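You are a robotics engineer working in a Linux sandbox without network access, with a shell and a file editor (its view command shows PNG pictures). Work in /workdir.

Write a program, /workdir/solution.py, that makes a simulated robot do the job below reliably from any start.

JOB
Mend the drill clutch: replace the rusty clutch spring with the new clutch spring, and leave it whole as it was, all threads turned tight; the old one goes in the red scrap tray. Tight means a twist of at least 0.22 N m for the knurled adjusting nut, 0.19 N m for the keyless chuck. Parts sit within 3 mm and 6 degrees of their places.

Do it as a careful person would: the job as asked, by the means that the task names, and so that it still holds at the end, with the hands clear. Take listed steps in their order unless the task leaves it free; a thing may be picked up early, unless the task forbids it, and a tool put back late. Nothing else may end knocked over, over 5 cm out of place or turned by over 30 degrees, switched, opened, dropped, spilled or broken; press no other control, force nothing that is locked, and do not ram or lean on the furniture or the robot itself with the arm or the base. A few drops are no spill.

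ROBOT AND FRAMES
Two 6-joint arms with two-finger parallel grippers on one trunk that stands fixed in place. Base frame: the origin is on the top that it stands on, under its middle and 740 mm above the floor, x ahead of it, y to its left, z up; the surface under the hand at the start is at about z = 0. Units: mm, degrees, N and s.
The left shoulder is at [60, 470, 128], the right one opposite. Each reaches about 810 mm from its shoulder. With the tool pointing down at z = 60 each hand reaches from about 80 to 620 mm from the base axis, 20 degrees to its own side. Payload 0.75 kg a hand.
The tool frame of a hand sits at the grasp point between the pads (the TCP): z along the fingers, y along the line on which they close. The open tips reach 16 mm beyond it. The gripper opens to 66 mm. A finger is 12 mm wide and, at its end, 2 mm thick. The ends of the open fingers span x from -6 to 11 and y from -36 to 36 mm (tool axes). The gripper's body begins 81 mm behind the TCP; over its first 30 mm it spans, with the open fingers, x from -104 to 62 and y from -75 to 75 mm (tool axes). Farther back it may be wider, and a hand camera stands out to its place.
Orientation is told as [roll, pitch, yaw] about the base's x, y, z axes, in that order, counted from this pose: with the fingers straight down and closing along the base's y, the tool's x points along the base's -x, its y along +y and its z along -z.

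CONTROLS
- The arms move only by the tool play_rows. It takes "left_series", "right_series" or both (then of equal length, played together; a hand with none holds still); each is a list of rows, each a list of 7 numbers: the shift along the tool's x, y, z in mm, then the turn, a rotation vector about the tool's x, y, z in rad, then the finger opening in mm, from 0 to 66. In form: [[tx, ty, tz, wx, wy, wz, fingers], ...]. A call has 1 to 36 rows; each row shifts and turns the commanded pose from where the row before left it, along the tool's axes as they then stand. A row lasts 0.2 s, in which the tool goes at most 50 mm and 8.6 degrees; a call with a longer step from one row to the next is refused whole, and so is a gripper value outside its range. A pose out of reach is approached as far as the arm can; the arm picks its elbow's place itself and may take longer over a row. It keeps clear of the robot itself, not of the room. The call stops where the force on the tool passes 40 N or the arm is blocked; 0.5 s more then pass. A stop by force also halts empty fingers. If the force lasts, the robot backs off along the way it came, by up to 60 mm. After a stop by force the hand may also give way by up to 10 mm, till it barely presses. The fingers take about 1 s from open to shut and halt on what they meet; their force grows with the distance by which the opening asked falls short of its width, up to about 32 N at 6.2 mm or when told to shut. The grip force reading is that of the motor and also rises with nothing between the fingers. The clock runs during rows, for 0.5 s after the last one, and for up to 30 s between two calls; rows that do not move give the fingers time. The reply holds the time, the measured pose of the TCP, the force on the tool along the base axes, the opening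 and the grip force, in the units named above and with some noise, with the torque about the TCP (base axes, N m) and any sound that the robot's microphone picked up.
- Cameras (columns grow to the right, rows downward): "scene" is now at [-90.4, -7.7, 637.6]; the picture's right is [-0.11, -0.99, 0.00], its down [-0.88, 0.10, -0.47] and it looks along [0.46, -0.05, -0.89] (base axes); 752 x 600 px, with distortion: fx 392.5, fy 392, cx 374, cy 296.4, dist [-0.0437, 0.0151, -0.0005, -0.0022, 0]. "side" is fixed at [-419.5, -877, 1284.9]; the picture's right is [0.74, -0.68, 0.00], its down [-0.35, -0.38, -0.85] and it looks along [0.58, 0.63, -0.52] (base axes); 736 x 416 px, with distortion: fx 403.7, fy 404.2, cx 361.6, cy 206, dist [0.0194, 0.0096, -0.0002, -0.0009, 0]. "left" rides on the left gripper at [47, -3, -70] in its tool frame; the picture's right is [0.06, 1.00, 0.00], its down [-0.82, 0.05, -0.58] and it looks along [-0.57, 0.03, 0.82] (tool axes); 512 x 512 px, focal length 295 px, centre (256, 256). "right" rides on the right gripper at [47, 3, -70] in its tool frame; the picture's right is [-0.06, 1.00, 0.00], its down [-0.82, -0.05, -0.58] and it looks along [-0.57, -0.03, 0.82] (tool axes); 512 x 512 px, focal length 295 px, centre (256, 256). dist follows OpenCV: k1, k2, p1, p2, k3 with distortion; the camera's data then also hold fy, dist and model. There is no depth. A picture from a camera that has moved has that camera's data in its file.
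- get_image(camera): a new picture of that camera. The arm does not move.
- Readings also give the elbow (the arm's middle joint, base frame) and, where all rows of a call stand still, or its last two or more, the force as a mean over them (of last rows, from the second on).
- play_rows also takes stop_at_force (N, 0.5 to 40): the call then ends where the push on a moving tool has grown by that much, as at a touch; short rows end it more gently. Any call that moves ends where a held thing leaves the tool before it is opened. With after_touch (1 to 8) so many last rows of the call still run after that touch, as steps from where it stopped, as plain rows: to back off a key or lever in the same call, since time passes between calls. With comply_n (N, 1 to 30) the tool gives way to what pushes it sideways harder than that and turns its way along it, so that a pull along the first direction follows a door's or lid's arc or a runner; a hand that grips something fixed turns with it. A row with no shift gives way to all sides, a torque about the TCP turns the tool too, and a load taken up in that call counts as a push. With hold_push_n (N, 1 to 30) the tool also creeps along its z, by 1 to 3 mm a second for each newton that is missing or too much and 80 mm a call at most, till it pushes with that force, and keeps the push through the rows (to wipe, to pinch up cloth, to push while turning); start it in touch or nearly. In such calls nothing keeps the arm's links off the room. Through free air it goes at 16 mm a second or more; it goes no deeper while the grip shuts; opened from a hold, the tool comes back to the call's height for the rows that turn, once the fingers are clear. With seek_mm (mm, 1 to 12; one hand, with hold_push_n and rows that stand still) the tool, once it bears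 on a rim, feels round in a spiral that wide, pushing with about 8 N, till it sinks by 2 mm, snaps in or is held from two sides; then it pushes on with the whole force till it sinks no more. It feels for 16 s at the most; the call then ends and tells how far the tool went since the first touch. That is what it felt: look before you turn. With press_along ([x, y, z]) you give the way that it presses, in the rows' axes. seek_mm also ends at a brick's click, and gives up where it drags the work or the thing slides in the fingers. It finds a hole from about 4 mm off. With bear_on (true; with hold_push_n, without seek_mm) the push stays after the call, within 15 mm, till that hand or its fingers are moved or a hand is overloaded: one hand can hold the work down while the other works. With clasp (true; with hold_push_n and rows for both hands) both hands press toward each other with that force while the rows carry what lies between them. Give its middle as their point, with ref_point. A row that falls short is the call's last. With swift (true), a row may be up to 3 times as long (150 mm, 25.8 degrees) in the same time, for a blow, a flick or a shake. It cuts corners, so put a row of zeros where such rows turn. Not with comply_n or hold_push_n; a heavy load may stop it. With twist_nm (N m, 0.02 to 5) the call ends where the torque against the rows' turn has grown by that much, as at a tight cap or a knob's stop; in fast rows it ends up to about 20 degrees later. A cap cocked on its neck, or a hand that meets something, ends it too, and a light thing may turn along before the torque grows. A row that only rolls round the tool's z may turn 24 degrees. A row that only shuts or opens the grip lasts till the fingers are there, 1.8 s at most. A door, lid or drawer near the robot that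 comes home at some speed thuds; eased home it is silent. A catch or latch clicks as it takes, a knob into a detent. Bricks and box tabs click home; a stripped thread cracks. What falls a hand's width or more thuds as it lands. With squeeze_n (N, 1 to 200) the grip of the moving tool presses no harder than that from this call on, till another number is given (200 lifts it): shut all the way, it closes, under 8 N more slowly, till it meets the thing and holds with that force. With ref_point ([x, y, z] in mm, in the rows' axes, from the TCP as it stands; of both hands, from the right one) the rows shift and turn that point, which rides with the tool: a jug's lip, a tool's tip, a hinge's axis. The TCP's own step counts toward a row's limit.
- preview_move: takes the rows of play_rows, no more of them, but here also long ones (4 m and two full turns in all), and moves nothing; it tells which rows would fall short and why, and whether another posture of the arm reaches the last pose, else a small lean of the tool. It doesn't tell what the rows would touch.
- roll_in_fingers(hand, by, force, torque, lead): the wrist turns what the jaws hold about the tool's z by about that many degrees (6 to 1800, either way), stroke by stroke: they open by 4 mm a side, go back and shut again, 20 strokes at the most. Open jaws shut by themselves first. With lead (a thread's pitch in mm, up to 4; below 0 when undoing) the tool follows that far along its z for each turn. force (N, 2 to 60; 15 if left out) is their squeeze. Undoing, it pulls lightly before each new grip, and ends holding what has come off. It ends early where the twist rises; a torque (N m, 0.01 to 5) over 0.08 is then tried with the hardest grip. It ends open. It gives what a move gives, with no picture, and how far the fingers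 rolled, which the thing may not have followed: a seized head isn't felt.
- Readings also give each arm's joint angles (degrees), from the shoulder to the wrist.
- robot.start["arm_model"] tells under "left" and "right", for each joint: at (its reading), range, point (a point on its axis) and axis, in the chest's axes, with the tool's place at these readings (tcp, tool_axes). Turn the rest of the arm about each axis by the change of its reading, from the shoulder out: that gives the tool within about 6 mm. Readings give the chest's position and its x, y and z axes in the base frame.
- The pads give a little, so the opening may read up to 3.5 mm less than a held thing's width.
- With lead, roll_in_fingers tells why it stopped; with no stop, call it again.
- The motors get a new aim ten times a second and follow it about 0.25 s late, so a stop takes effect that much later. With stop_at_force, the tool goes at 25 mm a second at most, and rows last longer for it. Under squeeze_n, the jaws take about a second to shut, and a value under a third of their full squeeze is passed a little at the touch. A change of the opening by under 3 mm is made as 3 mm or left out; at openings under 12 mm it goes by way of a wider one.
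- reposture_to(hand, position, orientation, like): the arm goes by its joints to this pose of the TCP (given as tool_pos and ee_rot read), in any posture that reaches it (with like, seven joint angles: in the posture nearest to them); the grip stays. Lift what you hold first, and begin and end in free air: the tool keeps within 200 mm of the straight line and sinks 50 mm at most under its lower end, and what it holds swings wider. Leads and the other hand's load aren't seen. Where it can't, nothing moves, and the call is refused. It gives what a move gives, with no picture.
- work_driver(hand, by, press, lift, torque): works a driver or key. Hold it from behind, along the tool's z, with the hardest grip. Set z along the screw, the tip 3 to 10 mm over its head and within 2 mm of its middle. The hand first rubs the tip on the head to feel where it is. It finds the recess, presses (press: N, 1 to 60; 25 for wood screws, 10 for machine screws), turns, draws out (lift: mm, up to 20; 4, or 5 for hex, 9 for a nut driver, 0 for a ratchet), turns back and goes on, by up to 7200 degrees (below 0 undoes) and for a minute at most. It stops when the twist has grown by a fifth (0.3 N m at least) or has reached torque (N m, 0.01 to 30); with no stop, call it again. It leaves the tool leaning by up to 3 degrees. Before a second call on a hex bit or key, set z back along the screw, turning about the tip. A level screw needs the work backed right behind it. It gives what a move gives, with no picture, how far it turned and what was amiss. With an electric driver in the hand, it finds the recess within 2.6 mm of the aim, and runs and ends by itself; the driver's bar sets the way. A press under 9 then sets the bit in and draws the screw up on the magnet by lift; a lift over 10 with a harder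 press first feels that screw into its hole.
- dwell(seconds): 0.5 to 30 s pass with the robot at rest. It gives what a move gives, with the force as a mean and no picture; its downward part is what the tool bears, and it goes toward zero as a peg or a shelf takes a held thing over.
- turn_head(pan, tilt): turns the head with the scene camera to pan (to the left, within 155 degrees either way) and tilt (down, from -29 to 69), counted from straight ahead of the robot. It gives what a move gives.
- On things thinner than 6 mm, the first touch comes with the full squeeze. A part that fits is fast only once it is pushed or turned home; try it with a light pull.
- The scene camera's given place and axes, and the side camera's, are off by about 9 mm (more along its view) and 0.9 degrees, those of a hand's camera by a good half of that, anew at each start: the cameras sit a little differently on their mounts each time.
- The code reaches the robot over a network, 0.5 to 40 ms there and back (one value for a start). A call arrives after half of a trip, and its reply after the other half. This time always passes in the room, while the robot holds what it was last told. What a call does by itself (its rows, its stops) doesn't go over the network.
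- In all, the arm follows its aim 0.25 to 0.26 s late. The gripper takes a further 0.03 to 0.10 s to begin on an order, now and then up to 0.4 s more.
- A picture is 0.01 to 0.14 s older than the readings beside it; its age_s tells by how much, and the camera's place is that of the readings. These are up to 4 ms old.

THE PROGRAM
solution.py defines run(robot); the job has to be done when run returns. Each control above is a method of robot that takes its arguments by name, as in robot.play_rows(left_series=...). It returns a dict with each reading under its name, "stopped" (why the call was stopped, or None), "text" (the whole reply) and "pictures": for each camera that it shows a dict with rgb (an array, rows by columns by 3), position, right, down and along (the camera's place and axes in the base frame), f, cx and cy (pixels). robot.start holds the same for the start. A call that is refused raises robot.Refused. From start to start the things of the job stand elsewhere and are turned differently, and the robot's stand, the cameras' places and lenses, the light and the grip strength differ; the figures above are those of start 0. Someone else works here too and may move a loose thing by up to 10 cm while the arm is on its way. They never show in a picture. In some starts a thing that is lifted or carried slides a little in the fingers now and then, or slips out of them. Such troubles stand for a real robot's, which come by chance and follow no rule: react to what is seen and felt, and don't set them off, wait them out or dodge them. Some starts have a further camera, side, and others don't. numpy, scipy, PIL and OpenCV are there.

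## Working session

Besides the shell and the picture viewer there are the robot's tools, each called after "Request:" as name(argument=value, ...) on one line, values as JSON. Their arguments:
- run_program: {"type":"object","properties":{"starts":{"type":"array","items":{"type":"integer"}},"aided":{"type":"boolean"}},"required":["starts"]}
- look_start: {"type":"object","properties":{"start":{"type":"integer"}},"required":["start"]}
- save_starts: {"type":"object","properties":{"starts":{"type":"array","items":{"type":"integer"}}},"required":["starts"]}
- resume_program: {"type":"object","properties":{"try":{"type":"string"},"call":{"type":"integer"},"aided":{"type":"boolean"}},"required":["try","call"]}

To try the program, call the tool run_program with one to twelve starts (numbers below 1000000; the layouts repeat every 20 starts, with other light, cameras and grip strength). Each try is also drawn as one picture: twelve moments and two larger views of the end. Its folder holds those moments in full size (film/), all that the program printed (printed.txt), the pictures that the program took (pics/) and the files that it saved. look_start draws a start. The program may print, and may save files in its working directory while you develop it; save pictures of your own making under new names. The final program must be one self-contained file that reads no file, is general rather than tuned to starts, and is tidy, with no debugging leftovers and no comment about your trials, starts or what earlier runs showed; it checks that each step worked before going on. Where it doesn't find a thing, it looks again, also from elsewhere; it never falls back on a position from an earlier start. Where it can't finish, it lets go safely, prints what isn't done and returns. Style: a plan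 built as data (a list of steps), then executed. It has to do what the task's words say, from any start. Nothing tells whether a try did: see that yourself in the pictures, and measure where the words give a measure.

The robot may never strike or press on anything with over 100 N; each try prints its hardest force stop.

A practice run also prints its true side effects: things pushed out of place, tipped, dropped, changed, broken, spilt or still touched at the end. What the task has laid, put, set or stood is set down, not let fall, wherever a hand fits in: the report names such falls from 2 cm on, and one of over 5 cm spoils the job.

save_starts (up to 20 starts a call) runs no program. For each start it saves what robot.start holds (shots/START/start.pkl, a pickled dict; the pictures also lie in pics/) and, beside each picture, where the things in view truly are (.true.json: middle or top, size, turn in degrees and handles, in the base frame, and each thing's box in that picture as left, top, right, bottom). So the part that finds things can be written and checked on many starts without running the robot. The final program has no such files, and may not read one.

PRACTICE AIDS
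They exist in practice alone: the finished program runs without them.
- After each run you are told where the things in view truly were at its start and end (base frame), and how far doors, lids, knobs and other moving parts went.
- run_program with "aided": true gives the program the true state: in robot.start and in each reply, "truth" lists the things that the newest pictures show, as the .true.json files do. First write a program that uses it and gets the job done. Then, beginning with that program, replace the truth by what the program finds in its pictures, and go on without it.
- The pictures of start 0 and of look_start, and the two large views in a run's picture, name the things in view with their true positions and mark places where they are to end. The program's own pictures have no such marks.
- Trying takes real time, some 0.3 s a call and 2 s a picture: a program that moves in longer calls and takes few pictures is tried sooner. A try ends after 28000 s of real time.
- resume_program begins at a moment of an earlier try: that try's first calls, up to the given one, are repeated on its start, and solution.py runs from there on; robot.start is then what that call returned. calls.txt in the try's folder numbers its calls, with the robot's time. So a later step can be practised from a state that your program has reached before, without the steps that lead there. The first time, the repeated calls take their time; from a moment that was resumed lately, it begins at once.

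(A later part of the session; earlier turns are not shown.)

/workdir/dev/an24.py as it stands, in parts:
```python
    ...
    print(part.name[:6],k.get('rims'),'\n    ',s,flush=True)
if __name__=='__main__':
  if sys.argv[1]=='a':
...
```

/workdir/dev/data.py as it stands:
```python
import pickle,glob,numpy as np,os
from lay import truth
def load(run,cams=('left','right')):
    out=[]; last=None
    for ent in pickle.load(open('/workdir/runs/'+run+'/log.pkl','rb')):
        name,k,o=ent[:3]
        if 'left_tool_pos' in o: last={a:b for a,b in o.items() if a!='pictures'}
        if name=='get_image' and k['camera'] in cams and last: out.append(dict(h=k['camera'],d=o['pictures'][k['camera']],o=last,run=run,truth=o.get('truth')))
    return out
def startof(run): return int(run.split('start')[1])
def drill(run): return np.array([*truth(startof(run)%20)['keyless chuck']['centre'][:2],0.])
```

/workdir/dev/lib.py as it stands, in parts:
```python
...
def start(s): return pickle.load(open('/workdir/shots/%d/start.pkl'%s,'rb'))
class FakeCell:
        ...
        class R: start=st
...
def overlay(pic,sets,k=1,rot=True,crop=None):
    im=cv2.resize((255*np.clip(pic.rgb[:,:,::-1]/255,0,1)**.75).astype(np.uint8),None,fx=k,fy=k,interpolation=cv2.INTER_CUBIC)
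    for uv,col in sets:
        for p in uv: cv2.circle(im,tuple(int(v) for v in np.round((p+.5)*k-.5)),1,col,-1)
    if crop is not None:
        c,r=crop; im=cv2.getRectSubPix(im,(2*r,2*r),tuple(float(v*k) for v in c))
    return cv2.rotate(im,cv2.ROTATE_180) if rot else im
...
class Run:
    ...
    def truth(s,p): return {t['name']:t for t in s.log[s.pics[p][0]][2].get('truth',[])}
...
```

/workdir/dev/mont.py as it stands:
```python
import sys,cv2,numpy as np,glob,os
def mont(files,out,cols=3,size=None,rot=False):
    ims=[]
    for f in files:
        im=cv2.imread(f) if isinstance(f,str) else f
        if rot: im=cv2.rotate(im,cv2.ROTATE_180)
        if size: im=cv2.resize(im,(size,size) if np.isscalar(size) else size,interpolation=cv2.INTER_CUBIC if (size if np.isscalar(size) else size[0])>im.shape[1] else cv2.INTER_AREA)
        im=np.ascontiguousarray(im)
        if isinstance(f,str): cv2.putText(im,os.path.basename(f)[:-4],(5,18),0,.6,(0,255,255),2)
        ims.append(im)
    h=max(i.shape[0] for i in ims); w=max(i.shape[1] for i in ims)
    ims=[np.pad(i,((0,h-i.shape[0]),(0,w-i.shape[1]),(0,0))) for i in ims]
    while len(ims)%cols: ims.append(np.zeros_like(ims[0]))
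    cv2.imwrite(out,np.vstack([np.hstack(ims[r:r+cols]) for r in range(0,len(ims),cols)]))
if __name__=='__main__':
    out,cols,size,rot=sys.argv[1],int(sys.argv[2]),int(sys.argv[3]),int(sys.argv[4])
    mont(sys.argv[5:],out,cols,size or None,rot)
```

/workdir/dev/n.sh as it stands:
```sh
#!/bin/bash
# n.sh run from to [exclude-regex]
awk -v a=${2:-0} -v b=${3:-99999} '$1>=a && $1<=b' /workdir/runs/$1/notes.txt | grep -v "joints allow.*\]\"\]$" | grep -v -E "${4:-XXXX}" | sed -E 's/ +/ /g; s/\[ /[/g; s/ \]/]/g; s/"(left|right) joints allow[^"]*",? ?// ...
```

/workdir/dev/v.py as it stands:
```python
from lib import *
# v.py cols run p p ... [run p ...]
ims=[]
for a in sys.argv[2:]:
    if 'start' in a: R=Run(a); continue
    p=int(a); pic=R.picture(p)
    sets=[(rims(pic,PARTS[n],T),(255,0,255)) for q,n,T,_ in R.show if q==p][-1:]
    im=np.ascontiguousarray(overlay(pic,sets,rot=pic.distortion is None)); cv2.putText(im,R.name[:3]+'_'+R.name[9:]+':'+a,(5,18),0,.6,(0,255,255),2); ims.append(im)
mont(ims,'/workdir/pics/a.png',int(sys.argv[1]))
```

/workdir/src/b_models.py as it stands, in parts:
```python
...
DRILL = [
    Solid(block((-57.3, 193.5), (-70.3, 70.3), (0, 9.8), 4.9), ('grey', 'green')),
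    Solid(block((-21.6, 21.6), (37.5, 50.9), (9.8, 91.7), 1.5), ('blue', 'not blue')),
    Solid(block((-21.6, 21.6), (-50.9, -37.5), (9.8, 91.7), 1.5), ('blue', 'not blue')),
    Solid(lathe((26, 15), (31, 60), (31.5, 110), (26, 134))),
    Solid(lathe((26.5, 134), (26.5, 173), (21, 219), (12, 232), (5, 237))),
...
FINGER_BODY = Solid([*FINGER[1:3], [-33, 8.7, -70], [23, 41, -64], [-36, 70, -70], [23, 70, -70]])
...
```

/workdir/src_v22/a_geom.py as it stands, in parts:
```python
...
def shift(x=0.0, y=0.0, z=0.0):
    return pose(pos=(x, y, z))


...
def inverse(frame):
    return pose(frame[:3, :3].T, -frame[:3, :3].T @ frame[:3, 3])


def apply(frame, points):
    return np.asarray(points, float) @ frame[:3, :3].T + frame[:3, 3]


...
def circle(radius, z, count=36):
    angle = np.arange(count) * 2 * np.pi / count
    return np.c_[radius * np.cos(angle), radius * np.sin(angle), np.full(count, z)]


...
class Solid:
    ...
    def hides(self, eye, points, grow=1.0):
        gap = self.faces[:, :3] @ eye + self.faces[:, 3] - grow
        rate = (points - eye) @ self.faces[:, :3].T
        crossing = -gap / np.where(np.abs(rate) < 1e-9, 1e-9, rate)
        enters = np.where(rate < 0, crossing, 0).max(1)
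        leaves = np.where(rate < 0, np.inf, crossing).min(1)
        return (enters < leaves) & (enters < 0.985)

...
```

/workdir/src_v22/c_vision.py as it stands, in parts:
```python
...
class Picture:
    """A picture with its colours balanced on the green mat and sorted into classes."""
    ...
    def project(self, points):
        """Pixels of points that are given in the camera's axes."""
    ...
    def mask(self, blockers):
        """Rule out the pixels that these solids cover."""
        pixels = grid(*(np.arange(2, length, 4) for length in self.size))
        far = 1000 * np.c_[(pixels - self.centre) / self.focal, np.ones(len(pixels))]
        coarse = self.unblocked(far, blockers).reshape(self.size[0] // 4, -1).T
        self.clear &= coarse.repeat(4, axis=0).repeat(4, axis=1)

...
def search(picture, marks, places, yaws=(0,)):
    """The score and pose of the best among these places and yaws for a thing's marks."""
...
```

Request:
run_program(starts=[4,7,15,17,19,1,2,9], aided=true)

```text
start 4: the program ran to its end; ended at 328 s after 190 calls; force stops 0; side effects: rw worn was dropped, not set down; picture: runs/026_start4/film.png
truly, at the start (base frame, mm): clutch spring middle [240.0, 191.0, 12.0], turned -65.0 degrees; clutch collar middle [280.0, 0.0, 154.0], turned -90.0 degrees; keyless chuck middle [280.0, 0.0, 206.0], turned -90.0 degrees; red scrap tray top [290.0, -200.0, 4.0], turned -90.0 degrees; leaflet middle [482.0, 367.0, 133.0], turned -91.0 degrees; scrap tray middle [290.0, -200.0, 13.0], turned -90.0 degrees; spares tray middle [240.0, 191.0, 6.0], turned -65.0 degrees
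truly, at the end (base frame, mm): clutch spring middle [167.0, 260.0, 8.0], turned -87.0 degrees; knurled adjusting nut middle [256.0, 334.0, 6.0], turned -35.0 degrees; clutch collar middle [72.0, 216.0, 20.0], turned -143.0 degrees; keyless chuck middle [110.0, 42.0, 21.0], turned -140.0 degrees; rusty clutch spring middle [108.0, 112.0, 8.0], turned -147.0 degrees; red scrap tray top [290.0, -200.0, 4.0], turned -90.0 degrees; spares tray middle [240.0, 191.0, 6.0], turned -65.0 degrees; leaflet middle [482.0, 367.0, 133.0], turned -91.0 degrees; scrap tray middle [290.0, -200.0, 13.0], turned -90.0 degrees
clock 327.8 calls 190 pics 38 cpu 15

start 7: the program ran to its end; ended at 330 s after 190 calls; force stops 0; side effects: rw worn was dropped, not set down; picture: runs/026_start7/film.png
truly, at the start (base frame, mm): clutch spring middle [275.0, 213.0, 12.0], turned -60.0 degrees; clutch collar middle [180.0, 50.0, 154.0], turned -90.0 degrees; keyless chuck middle [180.0, 50.0, 206.0], turned -90.0 degrees; red scrap tray top [190.0, -150.0, 4.0], turned -90.0 degrees; spares tray middle [275.0, 213.0, 6.0], turned -60.0 degrees; leaflet middle [511.0, 344.0, 133.0], turned -101.0 degrees
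truly, at the end (base frame, mm): clutch spring middle [318.0, 355.0, 8.0], turned 175.0 degrees; knurled adjusting nut middle [184.0, 357.0, 6.0], turned 53.0 degrees; clutch collar middle [115.0, 245.0, 20.0], turned -166.0 degrees; keyless chuck middle [24.0, 207.0, 32.0], turned -2.0 degrees; rusty clutch spring middle [290.0, 486.0, 8.0], turned 75.0 degrees; red scrap tray top [190.0, -150.0, 4.0], turned -90.0 degrees; spares tray middle [275.0, 213.0, 6.0], turned -60.0 degrees; leaflet middle [511.0, 344.0, 133.0], turned -101.0 degrees
clock 329.8 calls 190 pics 40 cpu 15

start 15: the program ran to its end; ended at 353 s after 215 calls; force stops 0; side effects: rw worn was dropped, not set down; picture: runs/026_start15/film.png
truly, at the start (base frame, mm): clutch spring middle [138.0, 169.0, 12.0], turned -65.0 degrees; clutch collar middle [230.0, 0.0, 154.0], turned -90.0 degrees; keyless chuck middle [230.0, 0.0, 206.0], turned -90.0 degrees; red scrap tray top [240.0, -200.0, 4.0], turned -90.0 degrees; leaflet middle [527.0, 317.0, 133.0], turned -79.0 degrees; scrap tray middle [240.0, -200.0, 13.0], turned -90.0 degrees
truly, at the end (base frame, mm): clutch spring middle [235.0, 293.0, 8.0], turned -102.0 degrees; knurled adjusting nut middle [232.0, 342.0, 6.0], turned 85.0 degrees; clutch collar middle [318.0, 411.0, 20.0], turned 76.0 degrees; keyless chuck middle [307.0, 197.0, 32.0], turned 24.0 degrees; rusty clutch spring middle [64.0, 260.0, 8.0], turned 167.0 degrees; red scrap tray top [240.0, -200.0, 4.0], turned -90.0 degrees; spares tray middle [138.0, 169.0, 6.0], turned -65.0 degrees; leaflet middle [527.0, 317.0, 133.0], turned -79.0 degrees; scrap tray middle [240.0, -200.0, 13.0], turned -90.0 degrees
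Setback: the left arm was stopped: stopped in row 4 (left hand): the held thing left the tool; the commanded pose is now the measured one.
clock 352.9 calls 215 pics 46 cpu 17

start 17: the program ran to its end; ended at 328 s after 193 calls; force stops 0; side effects: rw worn was dropped, not set down; picture: runs/026_start17/film.png
truly, at the start (base frame, mm): clutch spring middle [337.0, 224.0, 12.0], turned -115.0 degrees; clutch collar middle [230.0, 50.0, 154.0], turned -90.0 degrees; keyless chuck middle [230.0, 50.0, 206.0], turned -90.0 degrees; red scrap tray top [240.0, -150.0, 4.0], turned -90.0 degrees; leaflet middle [579.0, 316.0, 133.0], turned -81.0 degrees; spares tray middle [337.0, 224.0, 6.0], turned -115.0 degrees
truly, at the end (base frame, mm): clutch spring middle [366.0, 546.0, 8.0], turned -101.0 degrees; knurled adjusting nut middle [48.0, 145.0, 6.0], turned -27.0 degrees; clutch collar middle [289.0, 396.0, 20.0], turned -98.0 degrees; keyless chuck middle [131.0, 245.0, 32.0], turned 33.0 degrees; rusty clutch spring middle [22.0, 306.0, 8.0], turned -150.0 degrees; red scrap tray top [240.0, -150.0, 4.0], turned -90.0 degrees; spares tray middle [337.0, 224.0, 6.0], turned -115.0 degrees
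clock 328.4 calls 193 pics 40 cpu 17

start 19: the program ran to its end; ended at 317 s after 190 calls; force stops 0; side effects: rw worn was dropped, not set down; picture: runs/026_start19/film.png
truly, at the start (base frame, mm): clutch spring middle [80.0, 178.0, 12.0], turned -64.0 degrees; clutch collar middle [180.0, 0.0, 154.0], turned -90.0 degrees; keyless chuck middle [180.0, 0.0, 206.0], turned -90.0 degrees; red scrap tray top [190.0, -200.0, 4.0], turned -90.0 degrees; leaflet middle [510.0, 240.0, 133.0], turned -70.0 degrees; scrap tray middle [190.0, -200.0, 13.0], turned -90.0 degrees
truly, at the end (base frame, mm): clutch spring middle [198.0, 123.0, 8.0], turned -158.0 degrees; knurled adjusting nut middle [244.0, 331.0, 6.0], turned 22.0 degrees; clutch collar middle [85.0, 276.0, 20.0], turned -141.0 degrees; keyless chuck middle [267.0, 207.0, 32.0], turned 42.0 degrees; rusty clutch spring middle [201.0, 241.0, 8.0], turned -14.0 degrees; red scrap tray top [190.0, -200.0, 4.0], turned -90.0 degrees; spares tray middle [80.0, 178.0, 6.0], turned -64.0 degrees; leaflet middle [510.0, 240.0, 133.0], turned -70.0 degrees; scrap tray middle [190.0, -200.0, 13.0], turned -90.0 degrees
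clock 316.8 calls 190 pics 38 cpu 15

start 1: the program ran to its end; ended at 371 s after 213 calls; force stops 0; side effects: rw worn was dropped, not set down; picture: runs/026_start1/film.png
truly, at the start (base frame, mm): clutch spring middle [220.0, 87.0, 12.0], turned -72.0 degrees; clutch collar middle [280.0, -100.0, 154.0], turned -90.0 degrees; keyless chuck middle [280.0, -100.0, 206.0], turned -90.0 degrees; red scrap tray top [290.0, -300.0, 4.0], turned -90.0 degrees; scrap tray middle [290.0, -300.0, 13.0], turned -90.0 degrees
truly, at the end (base frame, mm): clutch spring middle [433.0, 160.0, 8.0], turned 170.0 degrees; knurled adjusting nut middle [419.0, -455.0, 6.0], turned -7.0 degrees; clutch collar middle [473.0, -325.0, 20.0], turned -46.0 degrees; keyless chuck middle [90.0, -183.0, 32.0], turned -179.0 degrees; rusty clutch spring middle [327.0, -503.0, 8.0], turned -70.0 degrees; red scrap tray top [290.0, -300.0, 4.0], turned -90.0 degrees; leaflet middle [635.0, 88.0, 133.0], turned -89.0 degrees; spares tray middle [220.0, 87.0, 6.0], turned -72.0 degrees; scrap tray middle [290.0, -300.0, 13.0], turned -90.0 degrees
clock 370.6 calls 213 pics 49 cpu 17

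start 2: the program ran to its end; ended at 311 s after 186 calls; force stops 0; side effects: rw worn was dropped, not set down; picture: runs/026_start2/film.png
truly, at the start (base frame, mm): clutch spring middle [220.0, 258.0, 12.0], turned -108.0 degrees; clutch collar middle [180.0, 100.0, 154.0], turned -90.0 degrees; keyless chuck middle [180.0, 100.0, 206.0], turned -90.0 degrees; red scrap tray top [190.0, -100.0, 4.0], turned -90.0 degrees; leaflet middle [454.0, 416.0, 133.0], turned -91.0 degrees; spares tray middle [220.0, 258.0, 6.0], turned -108.0 degrees
truly, at the end (base frame, mm): clutch spring middle [-43.0, 138.0, 8.0], turned 146.0 degrees; knurled adjusting nut middle [39.0, 150.0, 6.0], turned -111.0 degrees; clutch collar middle [49.0, 297.0, 27.0], turned -145.0 degrees; keyless chuck middle [-1.0, 218.0, 32.0], turned 83.0 degrees; rusty clutch spring middle [42.0, 229.0, 8.0], turned 168.0 degrees; red scrap tray top [190.0, -100.0, 4.0], turned -90.0 degrees; spares tray middle [220.0, 258.0, 6.0], turned -108.0 degrees
clock 310.6 calls 186 pics 36 cpu 15

start 9: the program ran to its end; ended at 363 s after 212 calls; force stops 0; side effects: rw worn was dropped, not set down; picture: runs/026_start9/film.png
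truly, at the start (base frame, mm): clutch spring middle [151.0, 64.0, 12.0], turned -75.0 degrees; clutch collar middle [180.0, -100.0, 154.0], turned -90.0 degrees; keyless chuck middle [180.0, -100.0, 206.0], turned -90.0 degrees; red scrap tray top [190.0, -300.0, 4.0], turned -90.0 degrees; leaflet middle [412.0, 230.0, 133.0], turned -87.0 degrees; scrap tray middle [190.0, -300.0, 13.0], turned -90.0 degrees
truly, at the end (base frame, mm): clutch spring middle [110.0, 194.0, 8.0], turned -111.0 degrees; knurled adjusting nut middle [375.0, -416.0, 6.0], turned -139.0 degrees; clutch collar middle [440.0, -229.0, 27.0], turned -60.0 degrees; keyless chuck middle [28.0, -267.0, 21.0], turned 22.0 degrees; rusty clutch spring middle [328.0, -478.0, 8.0], turned -101.0 degrees; red scrap tray top [190.0, -300.0, 4.0], turned -90.0 degrees; spares tray middle [151.0, 64.0, 6.0], turned -75.0 degrees; leaflet middle [412.0, 230.0, 133.0], turned -87.0 degrees; scrap tray middle [190.0, -300.0, 13.0], turned -90.0 degrees
clock 363.2 calls 212 pics 49 cpu 18
```

```bash
cd /workdir; for d in runs/026_*; do echo $d; grep -E " (DROP|AT|FAIL|MISHAP) " $d/notes.txt | python3 -c "
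import sys,re
for l in sys.stdin:
    if ' DROP ' in l: d=[float(x) for x in re.search(r'\[(.*?)\]',l)[1].split()]
    elif ' AT ' in l:
        c=[float(x) for x in re.search(r'\[(.*?)\]',l)[1].split()]
        print('   ',l.split()[2],l.split(' AT ')[1].split('[')[0],'moved %.0f'%(((c[0]-d[0])**2+(c[1]-d[1])**2)**.5),re.search(r\"'tilt': (\S+?)[,}]\",l)[1] if 'tilt' in l else 0,end=';')
    else: print(l[:100].strip(),end=';')
print()
"; done; grep -B4 -A2 "left the tool" runs/026_start15/notes.txt | sed -E 's/ +/ /g' | cut -c1-150 | head
```

```text
runs/026_start1
    p10 chuck  moved 13 0;    p17 collar  moved 19 0;    p25 adjusting nut  moved 28 0;    p32 rusty spring  moved 42 0;    p46 new spring  moved 61 180;
runs/026_start15
    p10 chuck  moved 15 0;    p17 collar  moved 128 180;    p23 adjusting nut  moved 34 0;    p30 rusty spring  moved 45 0;313.8 c185 p36  MISHAP the left arm was stopped: stopped in row 4 (left hand): the held thing left;    p43 new spring  moved 46 0;
runs/026_start17
    p10 chuck  moved 14 0;    p17 collar  moved 16 0;    p25 adjusting nut  moved 7 0;    p32 rusty spring  moved 37 0;    p39 new spring  moved 64 180;
runs/026_start19
    p10 chuck  moved 14 0;    p17 collar  moved 92 180;    p23 adjusting nut  moved 32 0;    p30 rusty spring  moved 28 0;    p37 new spring  moved 25 0;
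runs/026_start2
    p10 chuck  moved 21 0;    p17 collar  moved 68 90;    p23 adjusting nut  moved 23 0;    p28 rusty spring  moved 59 180;    p35 new spring  moved 3 0;
runs/026_start4
98.9 c59  p8   FAIL the left arm was stopped: stopped in row 7 (left hand): the held thing left th;    p13 collar  moved 22 0;    p21 adjusting nut  moved 6 0;    p28 rusty spring  moved 29 0;    p35 new spring  moved 41 0;
runs/026_start7
    p10 chuck  moved 11 0;    p17 collar  moved 20 0;    p23 adjusting nut  moved 69 0;    p28 rusty spring  moved 13 0;    p37 new spring  moved 31 0;
runs/026_start9
    p10 chuck  moved 68 90;    p17 collar  moved 68 90;    p25 adjusting nut  moved 11 0;    p32 rusty spring  moved 86 180;    p46 new spring  moved 71 180;
 308.4 c182 p36 match new spring 0.60 [ 98.7 164.3 4. ] [ 98.7 164. 2.3]
 309.4 c183 p36 settle left [100.2 161.1 5.8] miss [-0. -0.3 -0. ] [ 0.1 -0. 0.1 0.1 -0. -0.2] trim [0. 0. 0.]
 311.1 c184 p36 TRUTH clutch spring [137.0, 169.0, 12.0] [4.0, 20.0] tilt 0 yaw -65.00
 311.1 c184 p36 fingers 0 31.10 [ 99.6 161.7 4.3]
 313.8 c185 p36 TEXT ['stopped in row 4 (left hand): the held thing left the tool; the commanded pose is now the measured one']
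 313.8 c185 p36 TRUTH clutch spring [139.0, 168.0, 12.0] [4.0, 20.0] tilt 0 yaw -68.00
 313.8 c185 p36 move left 4 [ 99.1 161.8 29.5] miss [ 0.7 -2. 2.2] [0. 0. 0. 0. 0. 0.] stopped in row 4 (left hand): the held thing left the tool; the
 313.8 c185 p36 MISHAP the left arm was stopped: stopped in row 4 (left hand): the held thing left the tool; the commanded pose is now the measured on
 315.3 c186 p36 fingers 52 51.80 [100.2 160.4 31.7]
 316.2 c187 p36 fingers 66.00 65.80 [ 99.2 160.3 31.5]
```

```bash
cd /workdir/dev; python3 v.py 3 026_start15 17 19 026_start2 17 19 026_start9 10 12; W=170 ./n.sh 026_start4 86 100 "finger fix|drill |settle" | head
```

```text
 86.7 c47 p6 roll left 0 0.00 [291.2 11.8 196.9] [-0. 0.1 0.7 0. -0.5 -0.] w 61.90 T 0.06
 87.5 c48 p6 move left 1 [292.8 8.4 190.9] miss [0. 0.4 -2.1] [-0. -0.1 -0.3 0. 0.1 -0.2]
 87.5 c49 p7 match chuck 0.58 [291.5 10.8 179.] [291.8 11. 178.]
 92.5 c54 p7 fingers 0 41.00 [293.1 8. 195.]
 93.6 c55 p7 TRUTH keyless chuck [280.0, 0.0, 211.0] [179.0, 243.0] tilt 1 yaw 96.00
 93.6 c55 p7 roll left 30.77 30.30 [291.8 10.5 178.8] [-0.1 0.1 0.1 0.2 0. 0.5] w 41.00 T -0.05
 94.9 c56 p7 TRUTH keyless chuck [279.0, 0.0, 222.0] [190.0, 253.0] tilt 0 yaw 96.00
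 94.9 c56 p7 move left 4 [290.8 11.1 189.5] miss [-0.7 0.4 -1.5] [0.1 -0.3 0.3 0.2 -0.4 -0.1]
 95.7 c57 p7 TRUTH keyless chuck [280.0, -1.0, 224.0] [192.0, 256.0] tilt 1 yaw 96.00
 95.7 c57 p7 move left 1 [291.6 10.1 191.6] miss [0.1 -0.6 -3.4] [0. -0.5 0.2 0. -0.1 -0.1]
```

View /workdir/pics/a.png

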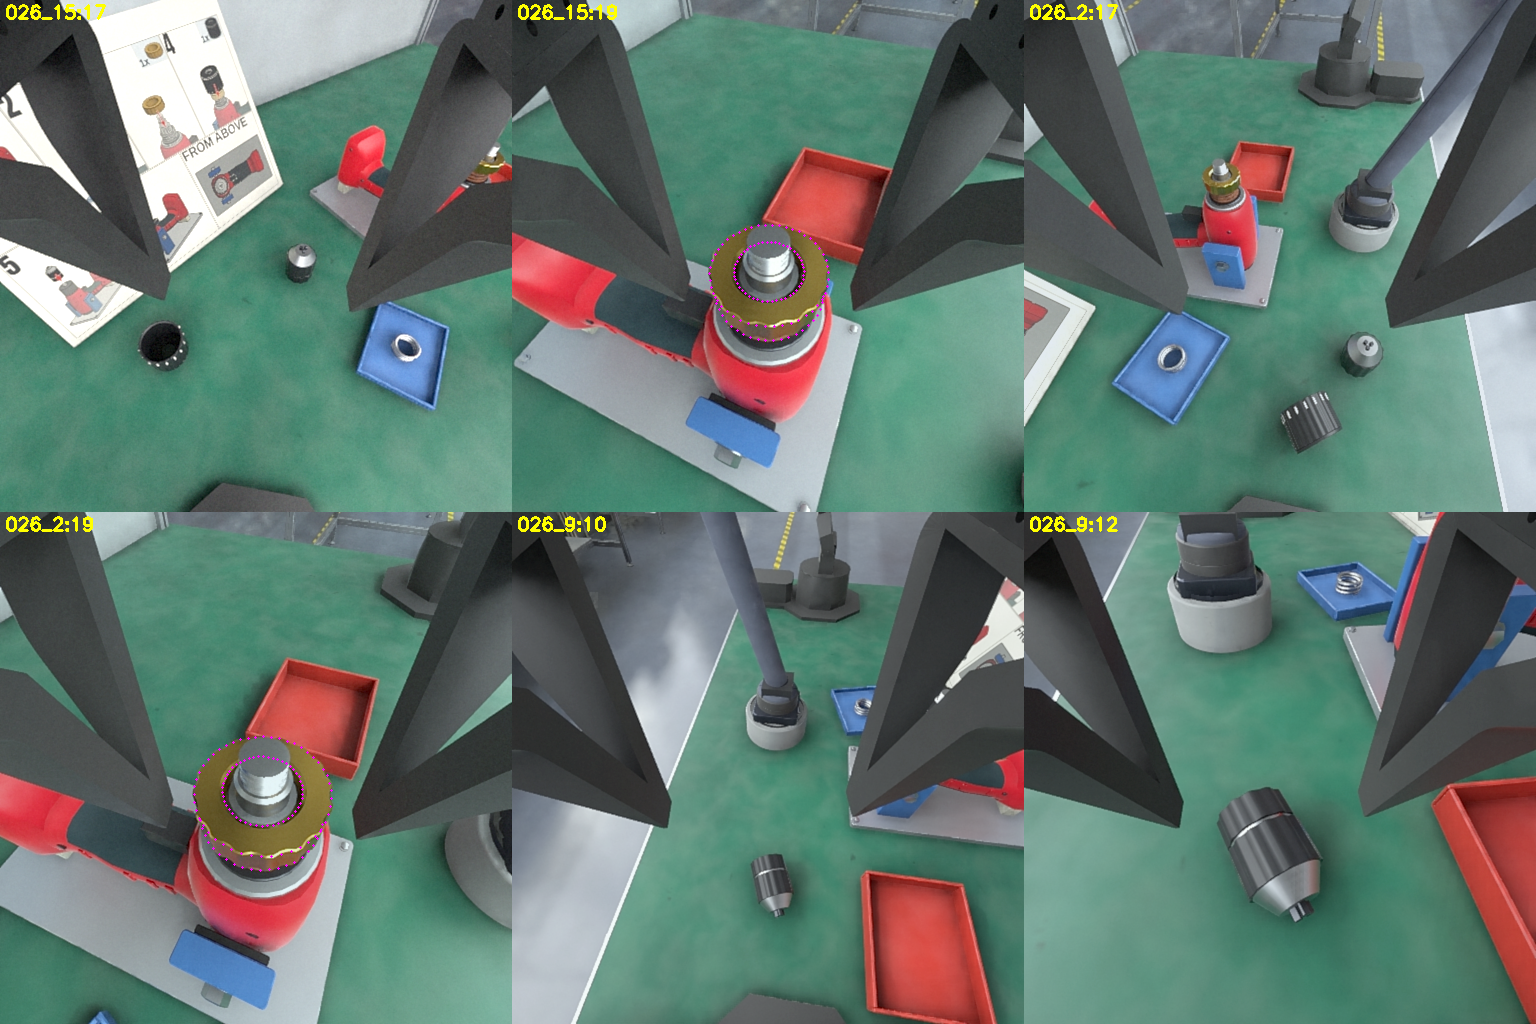

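```bash
cd /workdir/dev; cat > an27.py <<'E'
from lib import *
NAMES={'chuck':'keyless chuck','collar':'clutch collar','adjusting nut':'knurled adjusting nut','rusty spring':'rusty clutch spring','new spring':'clutch spring'}
# every hand picture that shows a loose part on the bench, with its truth
out=[]
for d in sorted(glob.glob('/workdir/runs/026_*'))+['022_start13','025_start3']:
    name=os.path.basename(d); R=Run(name); c0=np.array([t for t in R.start['truth'] if t['name']=='keyless chuck'][0]['centre'])*[1,1,0]
    for p,m in R.poses.items():
        tr=R.truth(p)
        for n,tn in NAMES.items():
            if tn in tr and tr[tn]['centre'][2]<40 and m['part']!=n and p>4:
                c=apply(m['drill'],np.array(tr[tn]['centre'])-c0); loc=apply(inverse(m['pose']),c)
                uv=256+295*loc[:2]/loc[2]
                if loc[2]<20 or np.abs(uv-256).max()>225 or np.linalg.norm(loc)>420: continue
                view=inverse(m['mount']); bl=[(FINGER_BODY, view@np.diag([1,k,1,1])@shift(y=m['width']/2)) for k in(1,-1)]+[(s,inverse(m['pose'])@m['drill']) for s in DRILL]
                P=apply(inverse(m['pose']),c+circle(22,0,8))
                if m['part'] or any(s.hides(np.linalg.inv(f)[:3,3],apply(np.linalg.inv(f),P)).any() for s,f in bl): continue
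                out.append(dict(n=n,run=name,p=p,data=R.pics[p][1],m=m,c=c,tilt=tr[tn].get('tilt',0),dist=np.linalg.norm(loc),ang=np.degrees(np.arccos((m['pose'][2,3]-c[2])/np.linalg.norm(loc)))))
pickle.dump(out,open('loose.pkl','wb'))
import collections; print(sorted(collections.Counter((o['n'],o['tilt']) for o in out).items()))
E
python3 an27.py; cat > an28.py <<'E'
from lib import *
loose=pickle.load(open('loose.pkl','rb'))
def mk(o):
    m=o['m']; pic=Picture(dict(o['data'],rgb=cv2.imdecode(o['data']['rgb'],1))); pic.pose=m['pose']; view=inverse(m['mount'])
    pic.blockers=[(FINGER_BODY, view@np.diag([1,k,1,1])@shift(y=m['width']/2)) for k in(1,-1)]
    pic.mask(pic.blockers); pic.mask([(s,inverse(pic.pose)@m['drill']) for s in DRILL]); return pic
def crop(o,pic,sets=[],r=96):
    c=pic.project(apply(inverse(pic.pose),o['c'])); k=r/(295*45/o['dist'])
    return np.ascontiguousarray(overlay(pic,sets,k=k,crop=(c,r)))
if __name__=='__main__':
    ims=[]
    for key in ('collar',0),('collar',90),('collar',180),('chuck',90),('new spring',90),('adjusting nut',162):
        O=sorted([o for o in loose if (o['n'],o['tilt'])==key],key=lambda o:o['dist'])
        for i in np.linspace(0,len(O)-1,8).astype(int) if O else []:
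            im=crop(O[i],mk(O[i])); cv2.putText(im,'%d %d'%(O[i]['dist'],O[i]['ang']),(3,14),0,.5,(0,255,255),1); ims.append(im)
    mont(ims,'/workdir/pics/a.png',8)
E
python3 an28.py
```

```text
[(('adjusting nut', 0), 53), (('adjusting nut', 162), 3), (('chuck', 0), 51), (('chuck', 90), 7), (('collar', 0), 33), (('collar', 90), 10), (('collar', 180), 16), (('new spring', 0), 77), (('new spring', 90), 13), (('new spring', 180), 7), (('rusty spring', 0), 31), (('rusty spring', 180), 8)]
```

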